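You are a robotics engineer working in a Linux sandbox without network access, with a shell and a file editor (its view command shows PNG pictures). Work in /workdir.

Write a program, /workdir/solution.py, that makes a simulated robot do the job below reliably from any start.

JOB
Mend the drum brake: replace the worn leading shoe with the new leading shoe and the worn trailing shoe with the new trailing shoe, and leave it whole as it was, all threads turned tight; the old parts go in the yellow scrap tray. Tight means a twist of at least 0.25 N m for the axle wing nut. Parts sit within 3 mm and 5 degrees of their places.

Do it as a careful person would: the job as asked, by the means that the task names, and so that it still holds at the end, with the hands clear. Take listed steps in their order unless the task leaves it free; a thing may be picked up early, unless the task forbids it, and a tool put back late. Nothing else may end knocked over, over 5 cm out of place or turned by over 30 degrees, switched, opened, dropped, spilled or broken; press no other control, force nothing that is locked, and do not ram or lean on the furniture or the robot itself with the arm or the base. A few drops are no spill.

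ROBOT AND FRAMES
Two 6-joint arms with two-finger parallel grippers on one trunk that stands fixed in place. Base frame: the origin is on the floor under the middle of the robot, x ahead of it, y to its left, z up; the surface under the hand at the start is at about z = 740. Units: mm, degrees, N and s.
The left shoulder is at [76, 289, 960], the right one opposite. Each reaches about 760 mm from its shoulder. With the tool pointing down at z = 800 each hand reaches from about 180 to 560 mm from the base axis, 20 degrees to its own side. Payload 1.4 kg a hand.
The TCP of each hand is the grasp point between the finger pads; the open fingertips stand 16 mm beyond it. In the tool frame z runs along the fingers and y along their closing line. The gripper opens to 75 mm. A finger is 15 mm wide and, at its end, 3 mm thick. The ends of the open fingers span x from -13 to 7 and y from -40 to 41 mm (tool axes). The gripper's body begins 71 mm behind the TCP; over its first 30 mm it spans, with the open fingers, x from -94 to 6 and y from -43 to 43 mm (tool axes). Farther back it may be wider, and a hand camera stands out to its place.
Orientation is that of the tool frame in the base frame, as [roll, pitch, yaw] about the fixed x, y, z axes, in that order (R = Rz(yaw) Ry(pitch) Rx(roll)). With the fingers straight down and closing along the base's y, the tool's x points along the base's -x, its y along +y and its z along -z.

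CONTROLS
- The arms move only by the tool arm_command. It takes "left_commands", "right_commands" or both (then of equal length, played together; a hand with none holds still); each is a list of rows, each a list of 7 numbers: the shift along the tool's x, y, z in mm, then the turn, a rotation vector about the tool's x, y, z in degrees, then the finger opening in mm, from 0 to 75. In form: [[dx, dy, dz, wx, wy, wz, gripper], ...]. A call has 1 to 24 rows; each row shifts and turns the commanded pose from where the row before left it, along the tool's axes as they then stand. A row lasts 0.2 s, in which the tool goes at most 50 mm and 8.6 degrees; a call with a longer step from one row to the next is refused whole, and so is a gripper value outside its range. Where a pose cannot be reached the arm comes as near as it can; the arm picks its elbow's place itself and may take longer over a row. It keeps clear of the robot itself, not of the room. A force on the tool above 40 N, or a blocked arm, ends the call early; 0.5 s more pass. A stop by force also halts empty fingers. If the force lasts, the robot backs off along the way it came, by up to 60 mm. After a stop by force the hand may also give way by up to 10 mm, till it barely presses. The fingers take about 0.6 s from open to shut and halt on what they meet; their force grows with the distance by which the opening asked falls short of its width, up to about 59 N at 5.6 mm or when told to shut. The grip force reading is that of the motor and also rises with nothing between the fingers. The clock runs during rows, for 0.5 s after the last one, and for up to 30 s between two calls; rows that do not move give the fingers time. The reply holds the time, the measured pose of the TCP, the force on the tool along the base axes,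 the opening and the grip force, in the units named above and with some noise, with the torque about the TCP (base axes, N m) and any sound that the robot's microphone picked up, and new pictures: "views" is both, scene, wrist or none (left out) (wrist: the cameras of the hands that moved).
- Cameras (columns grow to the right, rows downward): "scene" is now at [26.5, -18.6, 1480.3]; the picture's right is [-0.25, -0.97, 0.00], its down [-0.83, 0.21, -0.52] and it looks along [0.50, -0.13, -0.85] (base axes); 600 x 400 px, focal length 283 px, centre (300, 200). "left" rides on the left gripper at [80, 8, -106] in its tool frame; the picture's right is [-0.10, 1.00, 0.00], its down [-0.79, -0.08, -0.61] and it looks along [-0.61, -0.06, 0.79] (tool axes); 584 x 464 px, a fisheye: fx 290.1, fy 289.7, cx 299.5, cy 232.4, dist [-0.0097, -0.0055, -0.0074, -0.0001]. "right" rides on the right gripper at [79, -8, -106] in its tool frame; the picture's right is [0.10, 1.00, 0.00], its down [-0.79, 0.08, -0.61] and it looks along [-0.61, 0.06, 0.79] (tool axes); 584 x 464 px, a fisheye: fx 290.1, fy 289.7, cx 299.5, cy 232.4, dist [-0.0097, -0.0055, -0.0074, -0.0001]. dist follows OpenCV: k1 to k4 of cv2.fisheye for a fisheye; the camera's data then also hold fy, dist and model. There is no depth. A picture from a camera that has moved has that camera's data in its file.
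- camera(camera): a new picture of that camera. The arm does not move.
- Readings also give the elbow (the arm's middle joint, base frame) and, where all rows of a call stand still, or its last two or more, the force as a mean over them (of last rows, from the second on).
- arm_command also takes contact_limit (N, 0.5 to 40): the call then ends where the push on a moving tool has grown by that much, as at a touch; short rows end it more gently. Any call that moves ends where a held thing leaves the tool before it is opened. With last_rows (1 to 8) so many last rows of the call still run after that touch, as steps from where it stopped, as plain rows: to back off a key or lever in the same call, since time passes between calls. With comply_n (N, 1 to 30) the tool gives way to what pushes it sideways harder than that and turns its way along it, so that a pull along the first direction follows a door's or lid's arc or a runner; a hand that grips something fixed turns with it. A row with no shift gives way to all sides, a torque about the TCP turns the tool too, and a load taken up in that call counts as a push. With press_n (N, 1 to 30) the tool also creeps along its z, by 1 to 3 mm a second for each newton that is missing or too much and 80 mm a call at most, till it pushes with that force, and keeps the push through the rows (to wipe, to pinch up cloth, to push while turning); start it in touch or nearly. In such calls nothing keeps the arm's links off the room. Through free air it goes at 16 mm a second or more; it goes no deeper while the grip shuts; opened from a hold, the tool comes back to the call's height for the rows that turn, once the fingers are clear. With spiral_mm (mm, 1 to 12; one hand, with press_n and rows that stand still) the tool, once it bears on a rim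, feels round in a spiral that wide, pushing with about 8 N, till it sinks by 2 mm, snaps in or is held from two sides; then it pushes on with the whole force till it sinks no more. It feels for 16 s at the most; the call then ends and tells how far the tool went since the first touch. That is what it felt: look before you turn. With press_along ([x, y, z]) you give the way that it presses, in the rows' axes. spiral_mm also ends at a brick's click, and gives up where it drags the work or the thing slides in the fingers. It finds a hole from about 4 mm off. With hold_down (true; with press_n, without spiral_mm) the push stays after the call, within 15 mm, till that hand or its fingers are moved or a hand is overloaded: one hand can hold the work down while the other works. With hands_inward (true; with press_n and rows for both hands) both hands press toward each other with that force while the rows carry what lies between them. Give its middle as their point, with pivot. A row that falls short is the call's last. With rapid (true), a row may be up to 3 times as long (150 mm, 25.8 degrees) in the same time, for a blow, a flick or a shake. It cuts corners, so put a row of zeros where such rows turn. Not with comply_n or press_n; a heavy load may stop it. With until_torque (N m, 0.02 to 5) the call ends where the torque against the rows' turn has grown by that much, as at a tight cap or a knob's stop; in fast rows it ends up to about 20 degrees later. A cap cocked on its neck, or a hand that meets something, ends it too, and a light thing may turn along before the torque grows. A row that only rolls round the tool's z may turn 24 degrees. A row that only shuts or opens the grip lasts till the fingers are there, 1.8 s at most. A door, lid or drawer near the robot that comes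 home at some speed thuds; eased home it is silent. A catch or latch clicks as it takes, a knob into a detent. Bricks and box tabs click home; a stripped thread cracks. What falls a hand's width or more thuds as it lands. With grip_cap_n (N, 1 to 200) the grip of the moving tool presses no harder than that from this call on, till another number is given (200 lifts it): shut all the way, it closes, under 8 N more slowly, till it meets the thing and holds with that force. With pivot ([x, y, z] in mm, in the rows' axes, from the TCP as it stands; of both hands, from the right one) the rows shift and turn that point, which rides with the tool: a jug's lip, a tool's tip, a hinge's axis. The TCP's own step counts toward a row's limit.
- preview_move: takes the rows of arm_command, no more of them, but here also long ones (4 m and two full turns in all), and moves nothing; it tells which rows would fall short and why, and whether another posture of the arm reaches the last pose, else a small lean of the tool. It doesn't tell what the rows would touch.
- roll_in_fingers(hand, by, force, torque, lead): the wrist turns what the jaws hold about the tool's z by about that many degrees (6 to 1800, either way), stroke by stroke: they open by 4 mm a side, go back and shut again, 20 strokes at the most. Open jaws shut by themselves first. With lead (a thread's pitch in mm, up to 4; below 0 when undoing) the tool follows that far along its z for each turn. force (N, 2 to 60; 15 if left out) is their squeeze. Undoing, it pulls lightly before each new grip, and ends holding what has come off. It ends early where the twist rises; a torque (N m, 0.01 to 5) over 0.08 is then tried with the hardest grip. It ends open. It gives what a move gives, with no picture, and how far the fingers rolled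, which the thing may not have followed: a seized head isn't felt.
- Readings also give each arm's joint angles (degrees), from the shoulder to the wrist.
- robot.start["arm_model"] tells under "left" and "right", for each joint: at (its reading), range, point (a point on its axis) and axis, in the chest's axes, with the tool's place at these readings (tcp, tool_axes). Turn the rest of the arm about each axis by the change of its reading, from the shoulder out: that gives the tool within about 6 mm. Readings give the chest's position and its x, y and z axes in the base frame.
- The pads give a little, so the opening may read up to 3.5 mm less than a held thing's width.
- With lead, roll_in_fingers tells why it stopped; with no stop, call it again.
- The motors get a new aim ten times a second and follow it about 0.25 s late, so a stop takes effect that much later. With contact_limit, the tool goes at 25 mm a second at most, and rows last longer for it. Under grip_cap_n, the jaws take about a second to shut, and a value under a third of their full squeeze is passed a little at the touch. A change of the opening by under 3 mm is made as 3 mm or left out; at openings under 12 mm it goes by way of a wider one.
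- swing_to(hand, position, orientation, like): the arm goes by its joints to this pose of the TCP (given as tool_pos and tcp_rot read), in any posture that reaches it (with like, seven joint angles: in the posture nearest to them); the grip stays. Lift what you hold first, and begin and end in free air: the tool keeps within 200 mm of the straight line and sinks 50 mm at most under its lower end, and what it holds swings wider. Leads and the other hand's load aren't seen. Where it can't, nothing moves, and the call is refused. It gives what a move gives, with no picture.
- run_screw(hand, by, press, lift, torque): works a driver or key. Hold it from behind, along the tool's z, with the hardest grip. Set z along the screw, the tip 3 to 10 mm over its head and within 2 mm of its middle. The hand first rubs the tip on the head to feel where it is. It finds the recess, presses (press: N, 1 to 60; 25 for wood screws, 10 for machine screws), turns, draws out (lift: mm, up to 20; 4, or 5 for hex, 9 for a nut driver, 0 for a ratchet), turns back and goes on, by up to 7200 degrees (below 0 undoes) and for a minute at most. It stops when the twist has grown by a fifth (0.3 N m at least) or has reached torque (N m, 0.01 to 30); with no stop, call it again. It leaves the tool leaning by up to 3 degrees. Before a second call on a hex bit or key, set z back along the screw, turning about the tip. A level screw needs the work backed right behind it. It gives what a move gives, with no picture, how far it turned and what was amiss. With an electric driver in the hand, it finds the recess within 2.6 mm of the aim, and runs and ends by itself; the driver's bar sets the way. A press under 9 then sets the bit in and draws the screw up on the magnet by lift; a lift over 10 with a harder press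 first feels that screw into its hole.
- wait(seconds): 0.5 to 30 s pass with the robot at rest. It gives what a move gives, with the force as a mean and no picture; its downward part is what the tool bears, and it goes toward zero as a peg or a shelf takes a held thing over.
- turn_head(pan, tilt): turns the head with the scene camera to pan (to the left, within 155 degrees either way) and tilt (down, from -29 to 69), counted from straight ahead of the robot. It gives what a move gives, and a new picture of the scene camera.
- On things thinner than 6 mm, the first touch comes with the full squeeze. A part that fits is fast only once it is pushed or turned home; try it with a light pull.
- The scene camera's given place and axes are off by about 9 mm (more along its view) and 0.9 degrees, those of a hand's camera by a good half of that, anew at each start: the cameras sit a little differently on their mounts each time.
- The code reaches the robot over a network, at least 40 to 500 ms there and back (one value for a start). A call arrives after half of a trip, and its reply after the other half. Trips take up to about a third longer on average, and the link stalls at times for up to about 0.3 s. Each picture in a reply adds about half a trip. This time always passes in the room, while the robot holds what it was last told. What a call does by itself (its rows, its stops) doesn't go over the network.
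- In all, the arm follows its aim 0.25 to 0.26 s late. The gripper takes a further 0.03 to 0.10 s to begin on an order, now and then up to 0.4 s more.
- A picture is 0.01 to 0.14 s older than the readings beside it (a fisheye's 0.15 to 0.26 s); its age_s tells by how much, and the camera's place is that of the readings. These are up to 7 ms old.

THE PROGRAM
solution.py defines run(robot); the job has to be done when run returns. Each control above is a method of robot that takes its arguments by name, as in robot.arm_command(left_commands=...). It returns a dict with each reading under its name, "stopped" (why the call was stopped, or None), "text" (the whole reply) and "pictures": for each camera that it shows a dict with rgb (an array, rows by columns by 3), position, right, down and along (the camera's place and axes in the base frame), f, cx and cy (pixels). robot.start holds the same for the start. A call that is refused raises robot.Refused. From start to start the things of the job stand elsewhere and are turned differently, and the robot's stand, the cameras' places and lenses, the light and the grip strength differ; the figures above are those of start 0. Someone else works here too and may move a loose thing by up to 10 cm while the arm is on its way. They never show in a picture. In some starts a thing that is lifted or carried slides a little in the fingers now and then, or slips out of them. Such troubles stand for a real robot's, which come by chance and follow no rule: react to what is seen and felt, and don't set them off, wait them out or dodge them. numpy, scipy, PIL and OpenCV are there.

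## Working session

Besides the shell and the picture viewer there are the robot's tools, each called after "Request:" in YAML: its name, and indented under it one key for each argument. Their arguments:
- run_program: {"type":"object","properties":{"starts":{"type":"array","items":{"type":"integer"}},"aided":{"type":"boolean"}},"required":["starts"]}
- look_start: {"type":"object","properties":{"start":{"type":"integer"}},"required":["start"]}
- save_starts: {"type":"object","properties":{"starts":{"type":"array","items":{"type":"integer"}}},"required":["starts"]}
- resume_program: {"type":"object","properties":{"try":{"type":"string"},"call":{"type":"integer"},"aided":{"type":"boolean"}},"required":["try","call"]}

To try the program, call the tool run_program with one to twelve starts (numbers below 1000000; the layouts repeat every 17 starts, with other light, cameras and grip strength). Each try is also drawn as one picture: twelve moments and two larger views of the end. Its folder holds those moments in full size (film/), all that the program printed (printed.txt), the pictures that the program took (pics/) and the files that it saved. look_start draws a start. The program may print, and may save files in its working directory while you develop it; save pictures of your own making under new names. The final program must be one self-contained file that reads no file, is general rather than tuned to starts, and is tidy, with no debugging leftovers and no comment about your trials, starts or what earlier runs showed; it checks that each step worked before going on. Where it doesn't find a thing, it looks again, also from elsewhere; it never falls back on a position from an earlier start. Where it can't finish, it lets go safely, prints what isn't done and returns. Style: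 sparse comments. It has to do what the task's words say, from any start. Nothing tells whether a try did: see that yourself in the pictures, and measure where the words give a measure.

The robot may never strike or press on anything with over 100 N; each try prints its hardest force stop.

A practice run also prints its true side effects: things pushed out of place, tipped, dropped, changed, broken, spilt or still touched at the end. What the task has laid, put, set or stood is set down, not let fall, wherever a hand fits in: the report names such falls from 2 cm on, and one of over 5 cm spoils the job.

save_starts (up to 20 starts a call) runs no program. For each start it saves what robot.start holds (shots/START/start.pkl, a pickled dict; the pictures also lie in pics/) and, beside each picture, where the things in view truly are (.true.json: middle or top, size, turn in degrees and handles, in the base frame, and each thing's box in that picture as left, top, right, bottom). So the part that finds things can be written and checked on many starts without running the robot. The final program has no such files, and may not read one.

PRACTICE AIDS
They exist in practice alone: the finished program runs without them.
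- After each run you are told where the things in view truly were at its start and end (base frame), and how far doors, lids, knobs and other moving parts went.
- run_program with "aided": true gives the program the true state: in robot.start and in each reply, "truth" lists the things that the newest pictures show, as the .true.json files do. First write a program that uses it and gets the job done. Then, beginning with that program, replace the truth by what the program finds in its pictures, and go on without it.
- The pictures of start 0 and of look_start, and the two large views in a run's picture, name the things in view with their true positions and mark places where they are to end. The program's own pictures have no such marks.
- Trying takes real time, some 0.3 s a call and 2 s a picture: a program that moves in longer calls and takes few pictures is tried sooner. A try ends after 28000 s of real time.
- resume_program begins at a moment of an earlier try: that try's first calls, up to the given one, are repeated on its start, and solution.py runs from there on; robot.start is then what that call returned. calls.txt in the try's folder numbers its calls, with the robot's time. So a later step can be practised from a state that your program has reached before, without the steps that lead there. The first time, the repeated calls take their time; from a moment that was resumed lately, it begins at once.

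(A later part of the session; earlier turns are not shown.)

Request:
run_program:
  starts: [1,4]
  aided: true

```text
start 1: the program ran to its end; ended at 1329 s after 678 calls; force stops 0; side effects: none; picture: runs/026_start1/film.png
truly, at the start (base frame, mm): brake back plate middle [521.0, 19.0, 798.0], turned -84.0 degrees; new leading shoe middle [475.0, 196.0, 758.0], turned -90.0 degrees; new trailing shoe middle [475.0, 278.0, 758.0], turned 90.0 degrees; brake drum middle [521.0, 19.0, 807.0], turned -84.0 degrees; axle wing nut middle [521.0, 19.0, 849.0], turned -84.0 degrees; tray top [480.0, -281.0, 744.0], turned -68.0 degrees; yellow scrap tray middle [480.0, -281.0, 757.0], turned -68.0 degrees; brake parts board middle [545.0, 292.0, 749.0], turned -90.0 degrees
truly, at the end (base frame, mm): brake back plate middle [521.0, 19.0, 798.0], turned -84.0 degrees; brake drum middle [521.0, 18.0, 807.0], turned -84.0 degrees; axle wing nut middle [521.0, 19.0, 849.0], turned -19.0 degrees; worn leading shoe middle [491.0, -321.0, 753.0], turned -67.0 degrees; worn trailing shoe middle [463.0, -247.0, 753.0], turned 112.0 degrees; tray top [480.0, -281.0, 744.0], turned -68.0 degrees; yellow scrap tray middle [480.0, -281.0, 757.0], turned -68.0 degrees; brake parts board middle [545.0, 292.0, 749.0], turned -90.0 degrees
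4 d [0.1 0.1 0.7 0.  0.6 1.1] @638
    turn 14 -91 46.9 0.01 False 98.44 @641
    turn 13 -90 17.7 -0.01 False 98.07 @645
   139 l see brake sup 0.79 sh 0.87 d [-0.5 -0.5  0.1 -0.  -0.  -0.1] at [534.3  13.3  -0.3] [ 0.  -0.   5.6] @648
   140 l meas nut sup 0.71 sh 0.93 d [ 0.   0.1 -0.5 -0.2  0.4  0.7] @648
    turn 14 -91 46.6 0.06 False 97.18 @652
   141 l see brake sup 0.81 sh 0.85 d [ 0.4  0.3 -0.1  0.  -0.1  0.2] at [534.3  13.3  -0.3] [ 0.  -0.   5.6] @655
   142 l meas nut sup 0.72 sh 0.95 d [-0.   0.1 -0.2 -0.2  0.1  1. ] @655
  !! call 659 arm_command {'stopped': 'stopped in row 6 (left hand): the torque grew by the amount asked; the commanded pose is now the measured one'}
    turn 14 -20 17.7 -0.04 True 96.91 @659
    turn -6 -4 17.7 0.24 False 96.89 @660
    turn -9 -4 17.7 0.22 False 96.88 @661
    turn -13 -5 17.3 0.02 False 96.86 @662
    turn -17 -4 17.3 0.13 False 96.84 @663
    turn -22 -4 17.3 0.35 False 96.83 @664
    turn -25 -3 17.3 0.34 False 96.82 @665
    turn -28 -3 17.3 0.36 False 96.8 @666
    turn -31 -3 17.3 0.4 False 96.79 @667
    turn -34 -3 17.3 0.35 False 96.78 @668
    turn -37 -3 17.7 0.36 False 96.77 @669
    turn -40 -3 17.7 0.3 False 96.75 @670
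    turn -43 -3 17.7 0.33 False 96.74 @671
    turn -46 -3 17.7 0.42 False 96.73 @672
    turn -49 -2 17.7 0.45 False 96.72 @673
    turn -51 -2 17.7 0.52 False 96.71 @674
   143 l see brake sup 0.86 sh 0.90 d [-0.1  0.2 -0.  -0.   0.2 -0.3] at [534.3  13.3  -0.3] [ 0.  -0.   5.6] @677
   144 l meas nut sup 0.81 sh 0.94 d [ 0.1  0.1  0.2 -0.3 -0.  33.6] @677
STEP 12 take the hands away @677 t 1324
    truth brake back plate [521.0, 19.0, 798.0] yaw -84.0 tilt 0 [740.0, 856.0]
    truth new leading shoe [523.0, -8.0, 785.0] yaw -83.0 tilt 0 [776.0, 794.0]
    truth new trailing shoe [518.0, 45.0, 785.0] yaw 96.0 tilt 180 [776.0, 794.0]
    truth brake drum [521.0, 18.0, 807.0] yaw -84.0 tilt 0 [777.0, 837.0]
    truth axle wing nut [521.0, 19.0, 849.0] yaw -19.0 tilt 0 [837.0, 861.0]
    truth yellow scrap tray [480.0, -281.0, 757.0] yaw -68.0 tilt 0 [740.0, 775.0]
    truth brake parts board [545.0, 292.0, 749.0] yaw -90.0 tilt 0 [740.0, 759.0]
    truth drum brake leaflet [810.0, 23.0, 873.0] yaw -89.0 tilt 0 [740.0, 1005.0]
    truth red horseshoe spring [524.0, 19.0, 785.0] yaw -84.0 tilt 0 [780.0, 791.0]
    truth worn leading shoe [491.0, -321.0, 753.0] yaw -67.0 tilt 0 [744.0, 762.0]
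    truth worn trailing shoe [463.0, -247.0, 753.0] yaw 112.0 tilt 180 [744.0, 762.0]

start 4: the program ran to its end; ended at 1404 s after 709 calls; force stops 0; side effects: none; picture: runs/026_start4/film.png
truly, at the start (base frame, mm): brake back plate middle [503.0, -84.0, 798.0], turned -86.0 degrees; new leading shoe middle [477.0, 101.0, 758.0], turned -89.0 degrees; new trailing shoe middle [476.0, 184.0, 758.0], turned 91.0 degrees; brake drum middle [503.0, -84.0, 807.0], turned -86.0 degrees; axle wing nut middle [503.0, -84.0, 849.0], turned -86.0 degrees; tray top [515.0, -297.0, 744.0], turned -86.0 degrees; yellow scrap tray middle [515.0, -297.0, 757.0], turned -86.0 degrees; brake parts board middle [547.0, 198.0, 749.0], turned -89.0 degrees
truly, at the end (base frame, mm): brake back plate middle [503.0, -84.0, 798.0], turned -86.0 degrees; new leading shoe middle [504.0, -111.0, 785.0], turned -86.0 degrees; new trailing shoe middle [501.0, -58.0, 785.0], turned 93.0 degrees; red horseshoe spring middle [506.0, -84.0, 785.0], turned -86.0 degrees; brake drum middle [503.0, -84.0, 807.0], turned -86.0 degrees; axle wing nut middle [503.0, -84.0, 849.0], turned 39.0 degrees; worn leading shoe middle [511.0, -340.0, 753.0], turned -84.0 degrees; worn trailing shoe middle [508.0, -257.0, 753.0], turned 95.0 degrees; tray top [515.0, -297.0, 744.0], turned -86.0 degrees; yellow scrap tray middle [515.0, -297.0, 757.0], turned -86.0 degrees; brake parts board middle [547.0, 198.0, 749.0], turned -89.0 degrees
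1  0.  -0.1] at [505.4 -78.8  -0.3] [ 0.  -0.1  4.4] @676
   154 r meas nut sup 0.77 sh 0.96 d [-0.2 -0.1  0.2  0.1 -0.3 -1.2] @676
    turn 70 -89 17.8 0.04 False 97.67 @679
   155 r see brake sup 0.91 sh 0.95 d [-0.   0.1  0.1 -0.1 -0.  -0.1] at [505.4 -78.8  -0.3] [ 0.  -0.1  4.4] @682
   156 r meas nut sup 0.79 sh 0.92 d [-0.  -0.   0.   0.7  0.2  2.9] @682
    turn 74 -93 46.8 0.02 False 97.3 @685
   157 r see brake sup 0.92 sh 0.94 d [-0.3  0.1 -0.2 -0.   0.1  0. ] at [505.4 -78.8  -0.3] [ 0.  -0.1  4.4] @688
   158 r meas nut sup 0.77 sh 0.96 d [ 0.2  0.  -0.1 -0.1  0.2 -0.9] @688
  !! call 691 arm_command {'stopped': 'stopped in row 6 (right hand): the torque grew by the amount asked; the commanded pose is now the measured one'}
    turn 71 -19 17.8 -0.04 True 97.1 @691
    turn 52 -4 17.6 0.2 False 97.08 @692
    turn 48 -4 17.6 0.14 False 97.06 @693
    turn 44 -4 17.4 0.12 False 97.04 @694
    turn 39 -4 17.2 0.19 False 97.03 @695
    turn 35 -3 17.2 0.28 False 97.01 @696
    turn 32 -3 17.4 0.31 False 97.0 @697
    turn 29 -3 17.4 0.36 False 96.99 @698
    turn 26 -3 17.6 0.32 False 96.97 @699
    turn 22 -3 17.6 0.25 False 96.96 @700
    turn 19 -3 17.8 0.2 False 96.95 @701
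    turn 16 -4 17.8 0.26 False 96.93 @702
    turn 12 -3 17.6 0.39 False 96.92 @703
    turn 9 -3 17.8 0.46 False 96.91 @704
    turn 6 -2 17.8 0.5 False 96.9 @705
   159 r see brake sup 0.86 sh 0.98 d [ 0.1  1.2 -0.1  0.  -0.2  0. ] at [505.4 -78.8  -0.3] [ 0.  -0.1  4.4] @708
   160 r meas nut sup 0.71 sh 0.94 d [-0.  -0.   0.4  0.2  0.2 36.2] @708
STEP 12 take the hands away @708 t 1400
    truth brake back plate [503.0, -84.0, 798.0] yaw -86.0 tilt 0 [740.0, 856.0]
    truth new leading shoe [504.0, -111.0, 785.0] yaw -86.0 tilt 0 [776.0, 794.0]
    truth new trailing shoe [501.0, -58.0, 785.0] yaw 93.0 tilt 180 [776.0, 794.0]
    truth brake drum [503.0, -84.0, 807.0] yaw -86.0 tilt 0 [777.0, 837.0]
    truth axle wing nut [503.0, -84.0, 849.0] yaw 39.0 tilt 0 [837.0, 861.0]
    truth yellow scrap tray [515.0, -297.0, 757.0] yaw -86.0 tilt 0 [740.0, 775.0]
    truth brake parts board [547.0, 198.0, 749.0] yaw -89.0 tilt 0 [740.0, 759.0]
    truth drum brake leaflet [823.0, -106.0, 873.0] yaw -91.0 tilt 0 [740.0, 1005.0]
    truth red horseshoe spring [506.0, -84.0, 785.0] yaw -86.0 tilt 0 [780.0, 791.0]
    truth worn leading shoe [511.0, -340.0, 753.0] yaw -84.0 tilt 0 [744.0, 762.0]
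    truth worn trailing shoe [508.0, -257.0, 753.0] yaw 95.0 tilt 180 [744.0, 762.0]
```

View /workdir/runs/026_start1/film.png

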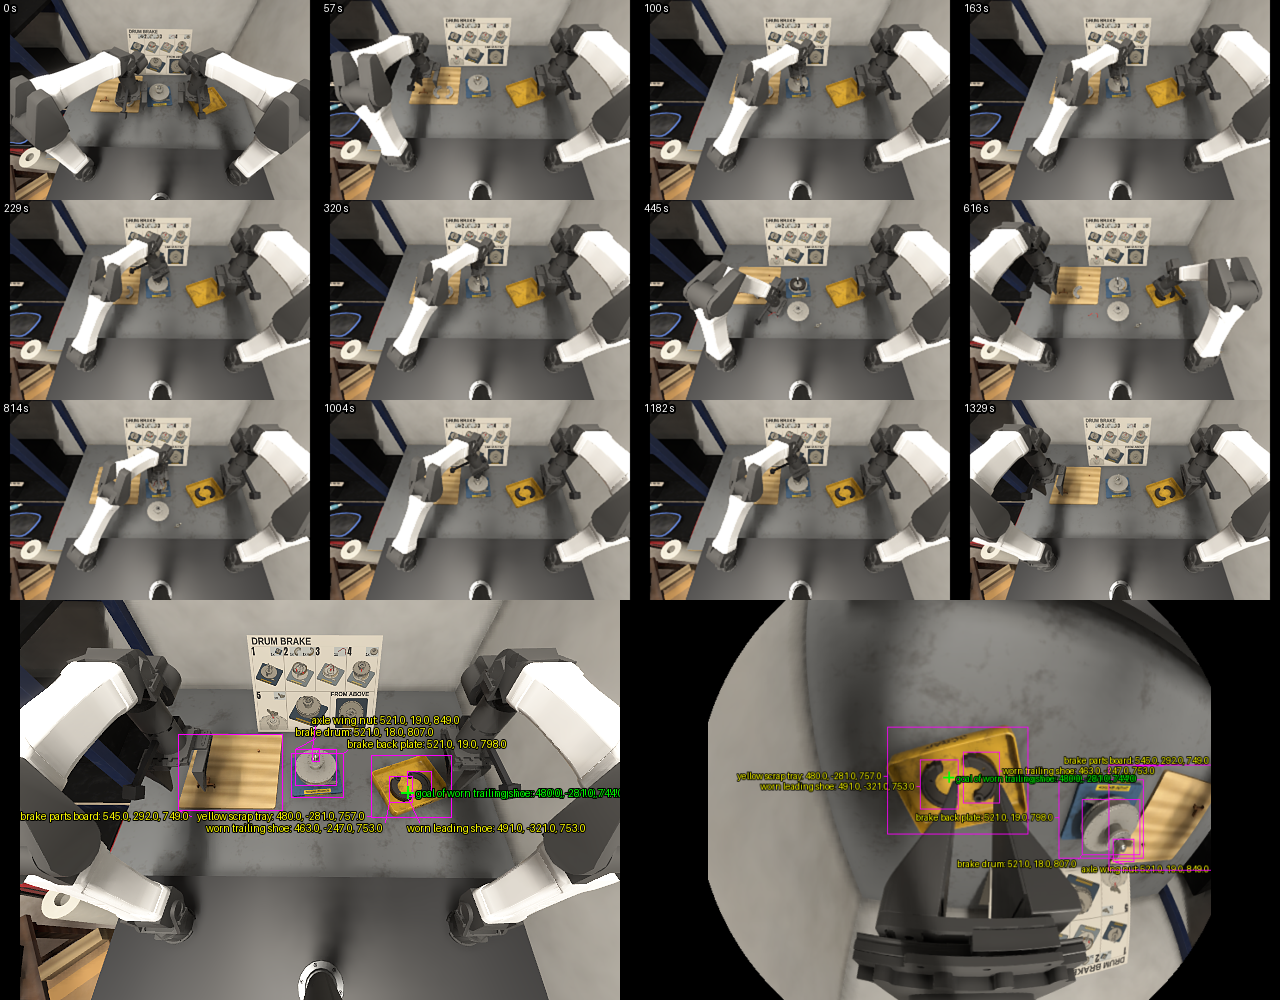

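```bash
cd /workdir && grep -v "turn " runs/026_start1/printed.txt | cut -c1-170 | head -230
```

```text
STEP 0 find the things @0 t 0
    search brake [548.3  15.6 738.9  -0.2  -1.9   4.4] 10s @3
    search tray [ 505.7 -286.2  734.4    0.8   -0.9   21.9] 2s @3
    search board [565.  285.4 754.7   0.   -1.6  -0.4] 3s @3
    cal right 0.85 [ 80.9 -14.1 -98.4] @6
   1 r see brake sup 0.86 sh 1.00 d [-28.9   7.5  -1.4   0.2  -0.    5.3] at [530.2  12.7  -0. ] [ 0.  -0.1  5.9] @6
    cal right 0.85 [ 80.8 -14.6 -98.4] @9
   2 r see tray sup 0.88 sh 1.00 d [-23.4   6.    3.3  -0.1   0.1   0.3] at [ 487.8 -288.4    0.2] [-0.  -0.  22.3] @9
    cal left 0.98 [  75.1    2.7 -100.5] @13
   3 l see brake sup 0.90 sh 0.99 d [-19.2  12.6  -5.5   1.6   1.9  -2.9] at [533.   16.8  -0.2] [ 0.1 -0.1  5.6] @13
    cal left 0.98 [  75.1    2.9 -100.4] @16
   4 l see board sup 1.00 sh 0.87 d [-10.    7.6   1.1  -0.    0.2   0.2] at [557.4 291.6   0.1] [-0.   0.  -0.4] @16
    search new leading shoe [489.1 219.3 754.6  -0.1  -0.5  -0.3] 8s @19
   5 l see new leading shoe sup 0.82 sh 1.00 d [-0.1  0.1  0.3  0.1  0.1 -0. ] at [489.  219.4  14.9] [-0.  -0.5 -0.3] @19
    search new trailing shoe [488.8 249.8 754.6   0.7  -0.7  -0.4] 10s @22
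   6 l see new trailing shoe sup 0.88 sh 1.00 d [-0.1 -0.   0.3 -0.1  0.1 -0. ] at [488.7 249.7  14.9] [ 0.7 -0.6 -0.4] @22
    room 25.83 [359  10] @22
    room 25.61 [333 150] @22
    room 23.38 [ 273 -110] @22
STEP 1 take off the nut @22 t 58
    lean 26 @22
   7 l see brake sup 0.96 sh 0.78 d [ 1.3 -0.3 -0.2 -0.  -0.2  0.1] at [534.3  14.9  -0.3] [ 0.  -0.2  5.6] @25
   8 l see brake sup 0.96 sh 0.81 d [-0.  -0.3 -0.1 -0.  -0.   0. ] at [534.3  14.9  -0.3] [ 0.  -0.2  5.6] @28
   9 l see brake sup 0.96 sh 0.81 d [ 0.1 -0.  -0.   0.  -0.   0. ] at [534.3  14.9  -0.3] [ 0.  -0.2  5.6] @30
   10 l meas nut sup 0.75 sh 0.95 d [ -0.1   0.2   0.5   0.2  -0.6 -90.9] @30
   11 l see brake sup 0.94 sh 0.78 d [-1.  -0.2  0.1 -0.3  0.2 -0.2] at [533.9  15.2  -0.3] [ 0.  -0.2  5.6] @37
   12 l meas nut sup 0.67 sh 0.91 d [ 0.  -0.  -0.3 -0.1 -0.3 -0.2] @37
   13 l see brake sup 0.92 sh 0.77 d [ 0.3  0.3 -0.2 -0.1  0.   0.1] at [533.9  15.2  -0.3] [ 0.  -0.2  5.6] @43
   14 l meas nut sup 0.65 sh 0.96 d [-0.1 -0.  -0.   0.  -0.2  0.2] @43
   15 l see brake sup 0.93 sh 0.78 d [ 0.9  0.8  0.  -0.  -0.1  0.1] at [533.9  15.2  -0.3] [ 0.  -0.2  5.6] @59
   16 l meas nut sup 0.80 sh 0.94 d [ 0.  -0.   0.   0.2 -0.4 -0.2] @59
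   17 l see brake sup 0.93 sh 0.77 d [ 0.2  0.3 -0.1  0.1  0.1  0.1] at [533.9  15.2  -0.3] [ 0.  -0.2  5.6] @74
   18 l meas nut sup 0.67 sh 0.97 d [0.1 0.  0.  0.3 0.1 0.3] @74
   19 l see brake sup 0.93 sh 0.78 d [-0.6 -0.6  0.3 -0.1 -0.1 -0.1] at [533.9  15.2  -0.3] [ 0.  -0.2  5.6] @88
   20 l meas nut sup 0.81 sh 1.00 d [-0.   0.1  0.  -0.3  0.4 -1.4] @88
   21 l see brake sup 0.94 sh 0.77 d [ 0.7  0.7 -0.1  0.   0.   0. ] at [533.9  15.2  -0.3] [ 0.  -0.2  5.6] @103
   22 l meas nut sup 0.68 sh 1.00 d [-0.2  0.  -0.  -0.1 -0.2  0.6] @103
   23 l see brake sup 0.93 sh 0.78 d [-0.2  0.1  0.1  0.1 -0.   0. ] at [533.9  15.2  -0.3] [ 0.  -0.2  5.6] @119
   24 l meas nut sup 0.82 sh 1.00 d [-0.   0.   0.   0.3 -0.3 -2.7] @119
   25 l see brake sup 0.91 sh 0.78 d [ 0.1 -0.2 -0.1 -0.1 -0.   0.1] at [533.9  15.2  -0.3] [ 0.  -0.2  5.6] @134
   26 l meas nut sup 0.62 sh 1.00 d [ 0.1 -0.1 -0.   0.2  0.1 -0.5] @134
    pull 0.79 @146
   27 l see brake sup 0.94 sh 0.79 d [ 0.1  0.2  0.1  0.1  0.  -0.1] at [533.9  15.2  -0.3] [ 0.  -0.2  5.6] @150
   28 l meas nut sup 0.82 sh 1.00 d [-0.   0.  -0.1 -0.2 -0.  -1.3] @150
    pull 9.64 @158
   29 l held nut sup 0.66 sh 0.83 d [ 0.6 -0.8  0.2  0.1  0.9 -0.1] at [535.7  13.4 125.8] [ 0.1  0.8 14.1] @161
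    width 17.7 @161
   30 l held nut sup 0.66 sh 0.84 d [ 7.9 -1.3 -3.1 -2.  -2.2  0.1] at [ 275.5 -116.8   17.7] [ -3.   -0.7 -62.8] @166
   31 l see nut sup 0.73 sh 0.98 d [-5.4  0.2 -0.6  0.2 -0.9  1.2] at [ 272.3 -108.4   -0.1] [ -0.3  -0.9 -61.6] @172
STEP 2 take off the drum @172 t 365
    lean 24 @172
   32 l see brake sup 0.94 sh 0.85 d [ 0.2 -2.5  0.2  0.   0.   0. ] at [534.8  14.   -0.3] [ 0.  -0.2  5.6] @175
   33 l see brake sup 0.95 sh 0.89 d [-0.8 -1.6  0.1 -0.   0.  -0. ] at [534.8  13.8  -0.3] [-0.  -0.1  5.6] @178
   34 l held drum sup 0.88 sh 0.92 d [ 0.1 -0.   0.1 -0.  -0.1  0.1] at [534.1  14.6 124.9] [ 0.2 -0.2  5.8] @186
    width 53.0 @186
   35 l held drum sup 0.90 sh 0.92 d [ 0.2 -0.1 -0.   0.  -0.1  0.1] at [357.3  10.   24.2] [ 0.1  0.2 -7.5] @190
   36 l see drum sup 0.98 sh 1.00 d [-0.2 -1.  -0.9 -0.1 -0.1 -0.4] at [358.8   9.5  -0.3] [-0.1 -0.1 -7.9] @196
STEP 3 take out the spring @196 t 406
    lean 20 @196
   37 l see brake sup 0.80 sh 0.90 d [ 1.5  2.8  0.8 -0.   0.1 -0. ] at [535.2  14.6  -0.3] [-0.  -0.1  5.6] @199
   38 l see brake sup 0.79 sh 0.93 d [ 0.2 -0.5  0.4  0.  -0.1  0.1] at [535.3  14.5  -0.3] [-0.  -0.1  5.6] @202
   39 l held spring sup 0.70 sh 0.85 d [-1.6 -0.4  0.4  0.6 -0.4  0.2] at [533.3  15.   67.9] [ 0.7 -0.2  5.8] @213
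    width 44.5 @213
   40 l held spring sup 0.87 sh 0.95 d [-1.9 -0.  -0.9 -1.   2.1 -0.7] at [329.8 151.8  28.2] [  2.6  14.9 -29.1] @217
   41 l see spring sup 0.97 sh 1.00 d [-0.8  0.1 -2.2 -0.4 -1.  -0.2] at [332.7 150.3   6. ] [  2.7  11.9 -28.7] @223
STEP 4 scrap the worn leading shoe @223 t 451
    lean 20 @224
   42 r see brake sup 0.87 sh 0.96 d [ 0.4 -0.5 -1.2  0.3  0.2  0.2] at [535.5  14.3  -0.3] [-0.  -0.1  5.6] @227
   43 r see brake sup 0.83 sh 0.95 d [ 0.   0.4  0.4  0.2 -0.  -0.1] at [535.5  14.4  -0.3] [-0.  -0.1  5.5] @231
   44 r held worn leading shoe sup 0.83 sh 0.73 d [-0.5  0.4  0.3  0.3 -0.2  1.4] at [535.6  14.3  70.9] [ 0.2 -0.1  6.8] @237
    width 7.1 @237
   45 r held worn leading shoe sup 0.89 sh 0.73 d [ 0.1  0.1 -0.1  0.   0.1  0. ] at [ 495.6 -303.   167.3] [-0.4 -0.4 21.8] @240
   46 r see tray sup 0.82 sh 0.62 d [ 4.2 -5.3 -2.  -0.5 -0.4 -0.3] at [ 488.5 -290.     0.2] [-0.   0.  21.8] @240
   47 r held worn leading shoe sup 0.88 sh 0.73 d [ 0.2  0.1  0.   0.3 -0.   0.1] at [ 492.9 -302.8   82.8] [ 0.3  0.3 21.9] @243
   48 r see tray sup 1.00 sh 0.83 d [-2.9  1.7 -1.  -0.7  0.1  0.1] at [ 487.5 -289.2    0.2] [-0.1  0.  21.7] @243
   49 r held worn leading shoe sup 0.83 sh 0.74 d [-0.2 -0.2  0.  -0.3  0.  -0.1] at [ 494.1 -302.9   34.2] [-0.3 -0.1 21.9] @246
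   50 r see worn leading shoe sup 0.86 sh 0.88 d [-0.8 -0.7 -0.8 -0.2 -0.   0.3] at [ 492.4 -302.7   12.5] [-0.3  0.  22.1] @252
STEP 5 fit the new leading shoe @252 t 499
    lean 20 @253
   51 l see new leading shoe sup 0.90 sh 1.00 d [ 0.2 -2.7  2.5 -0.   0.3 -0.1] at [489.1 218.1  16. ] [ 0.  -0.1 -0.4] @256
   52 l see new leading shoe sup 0.92 sh 0.90 d [-0.1 -0.4  0.   0.3 -0.1 -0.1] at [489.1 218.   16. ] [ 0.2 -0.1 -0.4] @259
   53 l held new leading shoe sup 0.92 sh 0.75 d [-1.9 -0.3  0.5  1.1 -0.1  2.4] at [484.5 218.1  41. ] [1.3 0.2 2.1] @265
    width 7.5 @265
   54 l held new leading shoe sup 0.87 sh 0.75 d [-0.1  0.1 -0.  -0.2  0.1  0.2] at [534.5  11.2 164. ] [-4.2 -4.6  7.5] @268
   55 l see brake sup 0.86 sh 0.76 d [ 0.4  0.8 -0.7  0.   0.2  0. ] at [534.9  14.   -0.3] [ 0.  -0.1  5.4] @268
   56 l held new leading shoe sup 0.86 sh 0.67 d [-0.   0.   0.1  0.1 -0.1 -0. ] at [534.3  11.5  79.9] [ 0.  -0.2  7.4] @273
   57 l see brake sup 0.86 sh 0.90 d [-0.2  0.3  0.2  0.1 -0.  -0. ] at [534.9  14.1  -0.3] [ 0.  -0.1  5.4] @273
    slide [ 0.6  0.6 -3.1  1.9 -0.3  2.1] @273
   58 l held new leading shoe sup 0.90 sh 0.66 d [ 0.1 -0.  -0.1 -0.1 -0.2  0. ] at [534.8  12.8  66.6] [-0.1 -0.   7.4] @278
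   59 l see brake sup 0.86 sh 0.91 d [-0.1 -0.   0.2  0.  -0.1  0. ] at [534.9  14.1  -0.3] [ 0.  -0.1  5.4] @278
    touch -6.72 @284
    home -0.62 @286
   60 l see brake sup 0.82 sh 0.94 d [-0.3  0.1 -0.1 -0.2  0.  -0.1] at [534.9  14.1  -0.3] [ 0.  -0.1  5.4] @292
   61 l meas new leading shoe sup 0.85 sh 0.79 d [ 0.1  0.1  0.1 -0.1 -0.3 -0.1] @292
    seat [ 0.1  0.1 45.1 -0.1 -0.3 -0.1] @292
STEP 6 scrap the worn trailing shoe @292 t 564
    lean 22 @293
   62 r see brake sup 0.89 sh 0.91 d [-0.3  3.5  2.   0.6  0.1  0.3] at [534.7  14.   -0.3] [ 0.  -0.1  5.4] @296
   63 r see brake sup 0.83 sh 0.96 d [ 0.4  0.4  0.5 -0.  -0.1 -0. ] at [534.8  14.1  -0.3] [ 0.1 -0.1  5.4] @300
   64 r held worn trailing shoe sup 0.76 sh 0.74 d [ 0.6  1.5  1.5 -1.1 -0.   0.6] at [535.6  15.7  72.9] [-1.1 -0.1  5.8] @308
    width 7.1 @308
   65 r held worn trailing shoe sup 0.80 sh 0.81 d [ 0.1  0.  -0.  -0.3  0.1  0.1] at [ 481.7 -273.8  162.2] [-0.4  0.1 21.3] @311
   66 r see tray sup 0.92 sh 0.64 d [ 3.  -0.8 -0.9 -0.2 -0.2 -0.1] at [ 488.  -288.7    0.2] [-0.1  0.  21.6] @311
   67 r held worn trailing shoe sup 0.78 sh 0.81 d [ 0.2  0.  -0.  -0.  -0.1 -0. ] at [ 482.3 -276.3   85.3] [-0.2 -0.1 21.5] @314
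   68 r see tray sup 0.95 sh 0.73 d [ 0.9 -0.5 -1.  -0.1  0.4  0. ] at [ 487.9 -288.4    0.2] [-0.1  0.1 21.5] @314
   69 r held worn trailing shoe sup 0.81 sh 0.81 d [-0.2 -0.1  0.2  0.   0.1  0.1] at [ 482.8 -275.3   35.4] [-0.4  0.1 21.8] @317
   70 r see worn trailing shoe sup 0.84 sh 0.93 d [ 0.  -1.8 -1.6  0.1 -0.3  0.4] at [ 483.2 -276.6   11.9] [ 0.  -0.3 22. ] @323
STEP 7 fit the new trailing shoe @323 t 617
    lean 20 @324
   71 l see new trailing shoe sup 0.92 sh 1.00 d [-0.   2.7 -0.2 -0.3  0.1  0.3] at [488.5 248.2  15.6] [ 0.2 -0.4 -0.5] @327
   72 l see new trailing shoe sup 0.93 sh 0.90 d [ 0.5 -0.9  0.1  0.1  0.2  0. ] at [488.4 248.1  15.7] [ 0.1 -0.3 -0.5] @330
  !! call 334 arm_command {'stopped': 'stopped in row 11 (left hand): the held thing left the tool; the commanded pose is now the measured one'}
    MISHAP stopped in row 11 (left hand): the held thing left the tool; the commanded pose is now the measured one @334
   73 l NOTHELD new trailing shoe sup 0.35 sh 0.78 d [ -1.3   0.5  -5.4 -17.9 -31.1  -1.4] at [490.3 248.4  43.5] [-0.  -0.7 -0.5] @336
    search new trailing shoe [493.8 239.6 755.1   0.3  -0.7  -5.5] 9s @340
   74 l see new trailing shoe sup 0.91 sh 1.00 d [-0.  -0.   0.1 -0.1  0.   0. ] at [493.8 239.6  15.2] [ 0.2 -0.7 -5.5] @340
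    lean 20 @340
   75 l see new trailing shoe sup 0.91 sh 1.00 d [ 0.8  1.3  0.3 -0.4  0.1  0.2] at [494.1 239.5  15.4] [-0.4 -0.6 -5.2] @343
   76 l see new trailing shoe sup 0.93 sh 0.90 d [-0.3 -0.1  0.5  0.2  0.3  0. ] at [493.9 239.6  15.7] [-0.3 -0.4 -5.2] @346
   77 l held new trailing shoe sup 0.95 sh 0.77 d [ 1.7  0.1  0.3 -0.5  0.2  2. ] at [494.6 239.5  40.7] [-0.8  0.1 -3.1] @353
    width 7.5 @353
   78 l held new trailing shoe sup 0.92 sh 0.78 d [ 0.1 -0.4 -0.1 -0.5  0.1  0. ] at [535.9  12.1 166.1] [-2.3 -3.   3.3] @356
   79 l see brake sup 0.85 sh 0.74 d [-0.9 -2.2 -1.2 -0.3 -0.1 -0.3] at [534.4  13.9  -0.3] [ 0.  -0.1  5.5] @356
   80 l held new trailing shoe sup 0.93 sh 0.78 d [-0.3  0.4  0.4  0.2 -0.  -0.2] at [532.9  16.8  76.9] [0.4 0.1 3.3] @359
   81 l see brake sup 0.89 sh 0.84 d [-0.5  0.2 -0.2 -0.1 -0.1  0. ] at [534.3  13.9  -0.3] [ 0.  -0.1  5.5] @359
    slide [-2.5 -0.3 -2.1 -0.3 -0.3  2. ] @359
   82 l held new trailing shoe sup 0.91 sh 0.78 d [-0.1 -0.   0.2 -0.3  0.1 -0.2] at [535.2  14.1  71.6] [-0.3 -0.1  3.2] @368
   83 l see brake sup 0.88 sh 0.86 d [-0.3 -0.7  0.2 -0.1 -0.  -0. ] at [534.3  13.9  -0.3] [ 0.  -0.1  5.5] @368
    touch -5.03 @377
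    home -0.22 @379
   84 l see brake sup 0.90 sh 0.96 d [-0.5 -0.3  0.2  0.2  0.1  0. ] at [534.3  13.9  -0.3] [ 0.  -0.1  5.5] @385
   85 l meas new trailing shoe sup 0.92 sh 0.92 d [ 0.1 -0.   0.5 -0.4 -0.4  0.2] @385
    seat [ 0.1 -0.  45.5 -0.4 -0.4  0.2] @385
STEP 8 refit the spring @385 t 728
    lean 20 @385
   86 l see spring sup 1.00 sh 1.00 d [-0.5  0.8  0.3  0.  -0.  -0. ] at [332.  151.5   5.9] [  2.6  11.9 -28.8] @388
   87 l see spring sup 0.98 sh 1.00 d [-0.1  0.7 -0.3 -0.1  0.1  0.1] at [332.1 151.6   5.8] [  2.6  12.  -28.7] @391
   88 l held spring sup 0.90 sh 0.89 d [-0.5 -1.3 -0.1  1.  -0.5  0.1] at [329.7 151.5  22.9] [  3.5  11.7 -28.8] @398
    width 64.3 @398
   89 l held spring sup 0.59 sh 0.89 d [-0.5  0.3  0.8 -0.9  0.9 -0.5] at [533.8  13.2 164. ] [-3.6 -0.3  3.9] @401
   90 l see brake sup 0.89 sh 0.94 d [ 0.6  0.4 -0.   0.2 -0.1 -0. ] at [534.4  13.8  -0.3] [ 0.  -0.1  5.5] @401
   91 l held spring sup 0.70 sh 0.81 d [-0.1  0.1 -0.2  0.1  0.4  1. ] at [534.3  14.8  70.4] [0.1 0.6 6.4] @405
   92 l see brake sup 0.83 sh 0.92 d [-0.7 -0.5  0.3 -0.   0.  -0.1] at [534.3  13.8  -0.3] [ 0.  -0.   5.5] @405
    slide [-0.  -0.   0.8 -0.3 -2.1  0.3] @405
   93 l held spring sup 0.67 sh 0.82 d [ 0.1 -0.1  0.5  0.2 -2.3 -0.5] at [533.6  13.4  61.2] [ 0.2 -1.5  4.7] @411
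   94 l see brake sup 0.82 sh 0.89 d [-0.1 -0.2 -0.  -0.1  0.1 -0. ] at [534.4  13.8  -0.3] [ 0.  -0.   5.5] @411
    touch 0.87 @417
    spiral 0.92 @418
    spiral 0.5 @419
   95 l held spring sup 0.64 sh 0.81 d [-0.1 -0.1  0.3  0.1 -0.8  0.4] at [534.8  13.6  62. ] [ 0.2 -1.   5.7] @424
   96 l see brake sup 0.83 sh 0.90 d [ 0.1  0.5 -0.   0.1 -0.1  0. ] at [534.4  13.7  -0.3] [ 0.  -0.   5.5] @424
    touch -3.78 @428
    home 3.93 @430
   97 l see brake sup 0.70 sh 0.95 d [-0.7 -1.1  0.7 -0.3 -0.  -0.2] at [534.4  13.7  -0.3] [ 0.  -0.   5.5] @435
   98 l meas spring sup 0.79 sh 0.92 d [-0.4 -0.1  0.6 -0.2 -0.9  0.2] @435
    seat [-0.4 -0.1 50.2 -0.2 -0.9  0.2] @435
STEP 9 refit the drum @435 t 815
    lean 24 @435
   99 l see drum sup 0.96 sh 0.98 d [ 1.2  2.  -0.7  0.1 -0.1  0.2] at [358.1   8.1  -0.7] [-0.  -0.1 -7.9] @438
   100 l see drum sup 0.96 sh 1.00 d [ 0.4 -0.1 -0.6  0.1 -0.1  0.2] at [358.1   8.2  -0.7] [-0.  -0.1 -7.8] @442
   101 l held drum sup 0.92 sh 0.92 d [ 0.1  0.1 -0.1 -0.1  0.   0.3] at [356.3   8.7  17.1] [ 0.   0.4 -7.7] @451
    width 53.0 @451
   102 l held drum sup 0.89 sh 0.92 d [ 0.1  0.1 -0.7  0.3 -0.1  4.8] at [534.5  14.5 134.7] [-0.6 -1.1 10.4] @454
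   103 l see brake sup 0.85 sh 0.37 d [ 0.9 -1.2  1.2  0.1 -0.1  0. ] at [534.3  13.6  -0.3] [ 0.  -0.   5.5] @454
   104 l held drum sup 0.86 sh 0.92 d [-0.1  0.1  0.1 -0.  -0.   0. ] at [532.3  13.6 118.9] [0.2 0.1 5.6] @458
   105 l see brake sup 0.91 sh 0.33 d [-0.3 -0.5  0.1 -0.   0.1  0. ] at [534.3  13.5  -0.3] [ 0.  -0.   5.6] @458
    slide [-0.7  0.2 -0.2  2.  -0.1  4.6] @458
   106 l held drum sup 0.83 sh 0.92 d [-0.   0.1  0.1 -0.  -0.   0. ] at [534.4  13.3 109. ] [0.1 0.1 5.5] @466
   107 l see brake sup 0.91 sh 0.32 d [ 1.1  1.1 -0.2  0.   0.   0.1] at [534.3  13.5  -0.3] [ 0.  -0.   5.6] @466
    touch -6.36 @472
    home -1.4 @475
   108 l see brake sup 0.94 sh 0.91 d [-1.1  0.9 -1.1 -0.2 -0.2  0. ] at [534.2  13.6  -0.3] [ 0.  -0.   5.6] @480
   109 l meas drum sup 0.97 sh 0.98 d [-0.1  0.1  0.1 -0.1  0.  -0. ] @480
    seat [-0.1  0.1 37.1 -0.1  0.  -0. ] @480
STEP 10 put on the nut @480 t 888
    lean 24 @480
   110 l see nut sup 0.81 sh 1.00 d [-1.8  1.1 -1.4  0.1  0.2 -0.5] at [ 271.8 -106.6   -0.5] [ -0.3  -0.8 -61.9] @483
   111 l see nut sup 0.80 sh 1.00 d [-0.5  0.4  2.  -0.2  0.1  0.3] at [ 271.6 -106.3    0. ] [ -0.4  -0.7 -61.8] @486
   112 l held nut sup 0.67 sh 0.82 d [-0.2 -0.9 -0.8 -2.8  2.6 -0.8] at [ 270.1 -105.3   16.4] [ -1.5   3.3 -62.6] @492
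    width 17.7 @492
   113 l held nut sup 0.65 sh 0.83 d [ 0.3  0.8 -0.4  2.9  0.3 -0.4] at [535.7  14.  151.5] [ 2.7 -0.2 -1.8] @495
   114 l see brake sup 0.90 sh 0.66 d [ 0.1 -0.3 -0.3  0.2 -0.1 -0. ] at [534.3  13.4  -0.3] [ 0.  -0.1  5.6] @495
   115 l held nut sup 0.75 sh 0.83 d [-0.  -0.3 -0.1 -0.6 -3.1 -0.5] at [533.5  14.2 127.8] [-0.4 -3.1 -1.5] @500
   116 l see brake sup 0.92 sh 0.73 d [ 0.1  0.4 -0.  -0.  -0.1  0.1] at [534.3  13.5  -0.3] [ 0.  -0.1  5.6] @500
    slide [-0.4  0.3 -1.8 -1.4  0.4 -1.4] @500
   117 l held nut sup 0.76 sh 0.84 d [ 0.4  0.7 -0.4  1.8  0.2 -0.1] at [533.6  14.3 121.4] [ 1.9  0.3 -1.3] @509
   118 l see brake sup 0.92 sh 0.79 d [-0.7 -0.4 -0.1  0.   0.1 -0. ] at [534.3  13.5  -0.3] [ 0.  -0.1  5.6] @509
    touch -1.76 @514
    spiral -10.13 @515
    home -0.55 @517
   119 l see brake sup 0.92 sh 0.71 d [-0.1 -0.3 -0.1  0.   0.1 -0. ] at [534.3  13.5  -0.3] [ 0.  -0.1  5.6] @522
   120 l meas nut sup 0.81 sh 1.00 d [ 0.2  0.2  0.3 -0.3 -0.5  0.3] @522
    seat [  0.2   0.1 106.3  -0.3  -0.5  -6.4] @522
STEP 11 tighten the nut @522 t 955
    lean 26 @522
   121 l see brake sup 0.99 sh 0.80 d [ 0.6 -0.2  0.3 -0.2 -0.1  0.1] at [534.3  13.4  -0.3] [ 0.  -0.   5.6] @525
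   122 l see brake sup 0.99 sh 0.76 d [ 0.2  0.1  0.1 -0.   0.   0. ] at [534.3  13.3  -0.3] [ 0.  -0.   5.6] @528
   123 l see brake sup 0.99 sh 0.75 d [-0.1 -0.   0.1 -0.   0.   0. ] at [534.3  13.3  -0.3] [ 0.  -0.   5.6] @530
   124 l meas nut sup 0.76 sh 1.00 d [ 0.   0.1 -0.2 -0.3 -0.1  0.3] @530
   125 l see brake sup 0.82 sh 0.87 d [-0.5 -0.1 -0.1  0.  -0.   0. ] at [534.3  13.3  -0.3] [ 0.  -0.   5.6] @546
   126 l meas nut sup 0.78 sh 0.99 d [-0.   0.   0.  -0.2  0.2 -0.7] @546
   127 l see brake sup 0.82 sh 0.86 d [-0.1 -0.2 -0.1 -0.   0.  -0.1] at [534.3  13.3  -0.3] [ 0.  -0.   5.6] @565
   128 l meas nut sup 0.72 sh 1.00 d [ 0.1 -0.  -0.3  0.  -0.1  1.4] @565
   129 l see brake sup 0.82 sh 0.87 d [0.1 0.2 0.3 0.1 0.  0.1] at [534.3  13.3  -0.3] [ 0.  -0.   5.6] @580
   130 l meas nut sup 0.82 sh 0.99 d [-0.  -0.2  0.3 -0.5 -0.5  0.8] @580
   131 l see brake sup 0.81 sh 0.86 d [-0.4 -0.8 -0.1 -0.2 -0.  -0.1] at [534.3  13.3  -0.3] [ 0.  -0.   5.6] @595
   132 l meas nut sup 0.74 sh 1.00 d [-0.2  0.1 -0.1 -0.4 -0.   2.8] @595
   133 l see brake sup 0.81 sh 0.87 d [ 0.6  0.7 -0.   0.1 -0.   0.1] at [534.3  13.3  -0.3] [ 0.  -0.   5.6] @609
   134 l meas nut sup 0.72 sh 0.98 d [-0.   0.   0.1  0.2  0.2 -2.5] @609
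   135 l see brake sup 0.80 sh 0.86 d [ 0.  -0.1  0.4 -0.1 -0.1 -0. ] at [534.3  13.3  -0.3] [ 0.  -0.   5.6] @624
   136 l meas nut sup 0.70 sh 0.95 d [ 0.1 -0.  -0.3 -0.  -0.1  2.8] @624
   137 l see brake sup 0.81 sh 0.87 d [ 0.   0.2 -0.5  0.1  0.1 -0. ] at [534.3  13.3  -0.3] [ 0.  -0.   5.6] @638
   138 l meas nut sup 0.64 sh 0.94 d [0.1 0.1 0.7 0.  0.6 1.1] @638
   139 l see brake sup 0.79 sh 0.87 d [-0.5 -0.5  0.1 -0.  -0.  -0.1] at [534.3  13.3  -0.3] [ 0.  -0.   5.6] @648
   140 l meas nut sup 0.71 sh 0.93 d [ 0.   0.1 -0.5 -0.2  0.4  0.7] @648
   141 l see brake sup 0.81 sh 0.85 d [ 0.4  0.3 -0.1  0.  -0.1  0.2] at [534.3  13.3  -0.3] [ 0.  -0.   5.6] @655
   142 l meas nut sup 0.72 sh 0.95 d [-0.   0.1 -0.2 -0.2  0.1  1. ] @655
  !! call 659 arm_command {'stopped': 'stopped in row 6 (left hand): the torque grew by the amount asked; the commanded pose is now the measured one'}
   143 l see brake sup 0.86 sh 0.90 d [-0.1  0.2 -0.  -0.   0.2 -0.3] at [534.3  13.3  -0.3] [ 0.  -0.   5.6] @677
   144 l meas nut sup 0.81 sh 0.94 d [ 0.1  0.1  0.2 -0.3 -0.  33.6] @677
STEP 12 take the hands away @677 t 1324
    truth brake back plate [521.0, 19.0, 798.0] yaw -84.0 tilt 0 [740.0, 856.0]
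    truth new leading shoe [523.0, -8.0, 785.0] yaw -83.0 tilt 0 [776.0, 794.0]
    truth new trailing shoe [518.0, 45.0, 785.0] yaw 96.0 tilt 180 [776.0, 794.0]
    truth brake drum [521.0, 18.0, 807.0] yaw -84.0 tilt 0 [777.0, 837.0]
    truth axle wing nut [521.0, 19.0, 849.0] yaw -19.0 tilt 0 [837.0, 861.0]
    truth yellow scrap tray [480.0, -281.0, 757.0] yaw -68.0 tilt 0 [740.0, 775.0]
    truth brake parts board [545.0, 292.0, 749.0] yaw -90.0 tilt 0 [740.0, 759.0]
    truth drum brake leaflet [810.0, 23.0, 873.0] yaw -89.0 tilt 0 [740.0, 1005.0]
    truth red horseshoe spring [524.0, 19.0, 785.0] yaw -84.0 tilt 0 [780.0, 791.0]
```

```bash
cd /workdir && cat > dev/sum.sh <<'E'
#!/bin/bash
# short digest of a run's printed.txt
for d in "$@"; do echo "=== $d"; grep -E "STEP|!!|MISHAP|FAILED|MISS|NOTHELD|NONE|touch|spiral|home|seat|slide|pull|Trace|Error|cal |lean|room|search" $d/printed.txt | cut -c1-150 | sed 's/^ *//' | tr '\n' ';' | sed 's/STEP/\nSTEP/g; s/  */ /g'; echo; awk '/ sup /{for(i=1;i<=NF;i++) if($i=="sup" && $(i+1)<0.66) print}' $d/printed.txt | cut -c1-140; grep "turn " $d/printed.txt | tail -n 22 | awk '{printf "%s/%s/%s/%s ", $2,$3,$4,$5}'; echo; grep truth $d/printed.txt | grep -v -E "leaflet|tray|board" | sed 's/ *truth//' | tr '\n' ';'; echo; done
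E
chmod +x dev/sum.sh; dev/sum.sh runs/026_start4
```

```text
=== runs/026_start4

STEP 0 find the things @0 t 0;search brake [507.4 -83.3 730.4 -0.9 0.2 3.7] 10s @3;search tray [ 523.7 -297.7 728.5 -1.5 1.6 4.3] 2s @3;search board [538.4 196.7 745.8 -0.3 0.5 1.3] 3s @3;cal right 0.88 [ 83.8 -4.5 -111.1] @6;cal right 0.9 [ 83.4 -5. -111.4] @9;cal left 0.93 [ 88.5 12.2 -111.9] @13;cal left 0.91 [ 88.6 12.4 -111.8] @16;search new leading shoe [472.6 133.8 754.6 -0.4 -0.5 1. ] 10s @19;search new trailing shoe [472.3 164.2 754.9 0.3 -0.5 1. ] 10s @22;room 25.16 [329 -80] @22;room 26.4 [ 353 -220] @22;room 26.68 [283 100] @22;
STEP 1 take off the nut @22 t 58;lean 20 @23;pull 0.44 @149;pull 10.57 @160;
STEP 2 take off the drum @173 t 367;lean 20 @173;
STEP 3 take out the spring @199 t 410;lean 20 @199;
STEP 4 scrap the worn leading shoe @222 t 449;lean 20 @222;
STEP 5 fit the new leading shoe @254 t 498;lean 28 @255;!! call 266 arm_command {'stopped': 'stopped in row 9 (left hand): the held thing left the tool; the commanded pose is now the measured one'};MISHAP stopped in row 9 (left hand): the held thing left the tool; the commanded pose is now the measured one @266;53 l NOTHELD new leading shoe sup 0.44 sh 0.92 d [-1.2 2.7 -4.1 16.8 23.9 1.6] at [475.7 132.6 39. ] [-0.1 -0.4 1.4] @268;search new leading shoe [470.3 142.1 752.4 -0.6 -0.2 -0.6] 9s @272;lean 28 @272;!! call 286 arm_command {'stopped': 'stopped in row 4 (left hand): the held thing left the tool; the commanded pose is now the measured one'};MISHAP stopped in row 4 (left hand): the held thing left the tool; the commanded pose is now the measured one @286;58 l NOTHELD new leading shoe sup 0.40 sh 0.79 d [ 2.9 0.8 13.3 7.8 9.5 -1.4] at [469.7 141.2 118.7] [ 0.1 -0.1 -1. ] @288;search new leading shoe [411. 150.4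 753.7 -0.2 0.9 25.8] 10s @292;lean 28 @292;slide [-0.9 0.4 -2.1 0.9 0.1 0.5] @313;touch -6.72 @325;home -1.93 @327;seat [ 0. -0.1 45.1 0.1 0. -0.5] @333;
STEP 6 scrap the worn trailing shoe @333 t 637;lean 20 @334;
STEP 7 fit the new trailing shoe @363 t 688;lean 22 @364;slide [-1.5 -0.2 -2.2 -0.5 -0.4 0.3] @385;touch -7.98 @396;home -0.98 @398;seat [-0.1 0.1 45.2 -0. -0. 0.2] @404;
STEP 8 refit the spring @404 t 755;lean 20 @405;slide [-0.6 0. -0.2 -0.6 -2.4 -0.6] @424;touch 1.39 @433;spiral 1.6 @434;spiral 1.42 @435;touch 1.89 @445;spiral 1.31 @446;spiral 1.36 @447;touch 1.23 @460;spiral 1.21 @461;spiral 1.54 @462;MISHAP the spring does not go in @462;lean 20 @464;slide [-0.6 0.1 -0.2 -0.5 -3. -0.4] @470;touch -0.3 @482;spiral -4.15 @483;home 3.67 @485;seat [-0.7 0. 50.4 -0.2 -0.3 -0.5] @490;
STEP 9 refit the drum @490 t 913;lean 20 @490;slide [ 0.9 -0.2 -0.3 -0.2 0.2 -0. ] @510;touch -5.54 @519;home -1.17 @522;seat [ 0.1 -0. 37. -0.1 0. 0.1] @527;
STEP 10 put on the nut @527 t 971;lean 20 @527;slide [ 0. -0.4 -0.8 1.7 0.4 -0.4] @546;touch -6.76 @554;home -0.54 @556;seat [ -0.4 0.1 106.1 0.2 -0.1 52.1] @561;
STEP 11 tighten the nut @561 t 1021;lean 20 @561;!! call 691 arm_command {'stopped': 'stopped in row 6 (right hand): the torque grew by the amount asked; the commanded pose is now the measured one';
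STEP 12 take the hands away @708 t 1400;
   53 l NOTHELD new leading shoe sup 0.44 sh 0.92 d [-1.2  2.7 -4.1 16.8 23.9  1.6] at [475.7 132.6  39. ] [-0.1 -0.4  1.4] @268
   58 l NOTHELD new leading shoe sup 0.40 sh 0.79 d [ 2.9  0.8 13.3  7.8  9.5 -1.4] at [469.7 141.2 118.7] [ 0.1 -0.1 -1. ] @288
   100 r held spring sup 0.64 sh 0.82 d [-0.2 -0.1  0.2 -0.4  0.8 -0.3] at [505.3 -79.1  62.2] [-0.1  0.6  4.2] @441
   102 r held spring sup 0.63 sh 0.82 d [-0.1  0.1  0.1  0.5  0.1  0.9] at [504.8 -78.8  61.3] [0.3 0.3 5.1] @456
   104 r held spring sup 0.62 sh 0.92 d [-0.2 -0.1 -0.2  1.6 -1.1  0.2] at [506.9 -77.6  58.9] [ 1.5 -1.6  4.6] @464
   105 r held spring sup 0.58 sh 0.91 d [ 0.8  0.  -0.2  1.5 -2.1  1.5] at [505.3 -79.1 164.5] [ 1.9 -2.3  5.9] @467
   109 r held spring sup 0.65 sh 0.81 d [-0.9  0.   0.7 -0.9  1.1 -0.4] at [504.7 -78.6  63.1] [-0.9  0.5  4.5] @479
71/-90/46.8/0.07 72/-91/17.8/0.03 71/-90/46.8/0.06 71/-90/17.8/0.03 73/-92/46.8/0.05 70/-89/17.8/0.04 74/-93/46.8/0.02 71/-19/17.8/-0.04 52/-4/17.6/0.2 48/-4/17.6/0.14 44/-4/17.4/0.12 39/-4/17.2/0.19 35/-3/17.2/0.28 32/-3/17.4/0.31 29/-3/17.4/0.36 26/-3/17.6/0.32 22/-3/17.6/0.25 19/-3/17.8/0.2 16/-4/17.8/0.26 12/-3/17.6/0.39 9/-3/17.8/0.46 6/-2/17.8/0.5 
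 brake back plate [503.0, -84.0, 798.0] yaw -86.0 tilt 0 [740.0, 856.0]; new leading shoe [504.0, -111.0, 785.0] yaw -86.0 tilt 0 [776.0, 794.0]; new trailing shoe [501.0, -58.0, 785.0] yaw 93.0 tilt 180 [776.0, 794.0]; brake drum [503.0, -84.0, 807.0] yaw -86.0 tilt 0 [777.0, 837.0]; axle wing nut [503.0, -84.0, 849.0] yaw 39.0 tilt 0 [837.0, 861.0]; red horseshoe spring [506.0, -84.0, 785.0] yaw -86.0 tilt 0 [780.0, 791.0]; worn leading shoe [511.0, -340.0, 753.0] yaw -84.0 tilt 0 [744.0, 762.0]; worn trailing shoe [508.0, -257.0, 753.0] yaw 95.0 tilt 180 [744.0, 762.0];
```

```bash
cd /workdir && cat dev/lg.py; ls runs/026_start4 | head -30; cat runs/026_start4/calls.txt | sed -n 258,292p | cut -c1-200
```

```text
import pickle,os
exec(''.join(open('/workdir/src/'+f).read() for f in sorted(os.listdir('/workdir/src'))))
np.set_printoptions(precision=1, suppress=True, linewidth=200)
def load(run):
    f=open('/workdir/runs/%s/log.pkl'%run,'rb'); L={}
    while True:
        try: r=pickle.load(f); L[r[0]]=r
        except EOFError: return L
def rd(rep,s): return pose(rep[s+'_tool_pos'],Rotation.from_euler('xyz',rep[s+'_tcp_rot'],degrees=True).as_matrix())
def trace(L,s,a,b,T0=None):
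    """commanded vs read pose, integrating rows from the first call"""
    T=T0
    for c in sorted(L):
        r=L[c]
        if T is None and s+'_tool_pos' in r[3]: T=rd(pickle.load(open('/workdir/shots/%d/start.pkl'%START,'rb')),s)
        for row in r[2].get(s+'_commands',[]): T=nudged(T,np.array(row[:6]))
        if r[3].get('stopped') and s+'_commands' in r[2]: T=rd(r[3],s)
        if a<=c<=b and s+'_tool_pos' in r[3]:
            R=rd(r[3],s); print(c,r[1][:4],len(r[2].get(s+'_commands',[])),'read',R[:3,3],'cmd-read',T[:3,3]-R[:3,3],rotvec(T[:3,:3]@R[:3,:3].T),'F',r[3][s+'_force'],r[3][s+'_moment'],r[3][s+'_gripper_width'])
calls.txt
film
film.png
log.pkl
ov001.jpg
ov002.jpg
ov003.jpg
ov004.jpg
ov005.jpg
ov006.jpg
ov007.jpg
ov008.jpg
ov009.jpg
ov010.jpg
ov011.jpg
ov012.jpg
ov013.jpg
ov014.jpg
ov015.jpg
ov016.jpg
ov017.jpg
ov018.jpg
ov019.jpg
ov020.jpg
ov021.jpg
ov022.jpg
ov023.jpg
ov024.jpg
ov025.jpg
ov026.jpg
258 505.3 s camera
259 508.0 s arm_command
260 509.4 s arm_command
261 510.4 s wait
262 510.5 s camera
263 513.0 s arm_command
264 515.6 s arm_command
265 516.6 s arm_command
266 518.6 s arm_command
267 519.7 s wait
268 519.7 s camera
269 521.9 s arm_command
270 524.7 s arm_command
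271 525.8 s wait
272 525.9 s camera
273 538.2 s arm_command
274 539.3 s wait
275 539.3 s camera
276 542.0 s arm_command
277 543.4 s arm_command
278 544.5 s wait
279 544.5 s camera
280 547.0 s arm_command
281 549.6 s arm_command
282 550.8 s arm_command
283 554.0 s arm_command
284 555.0 s wait
285 555.1 s camera
286 556.9 s arm_command
287 557.9 s wait
288 558.0 s camera
289 560.1 s arm_command
290 562.3 s arm_command
291 563.4 s wait
292 563.4 s camera
```

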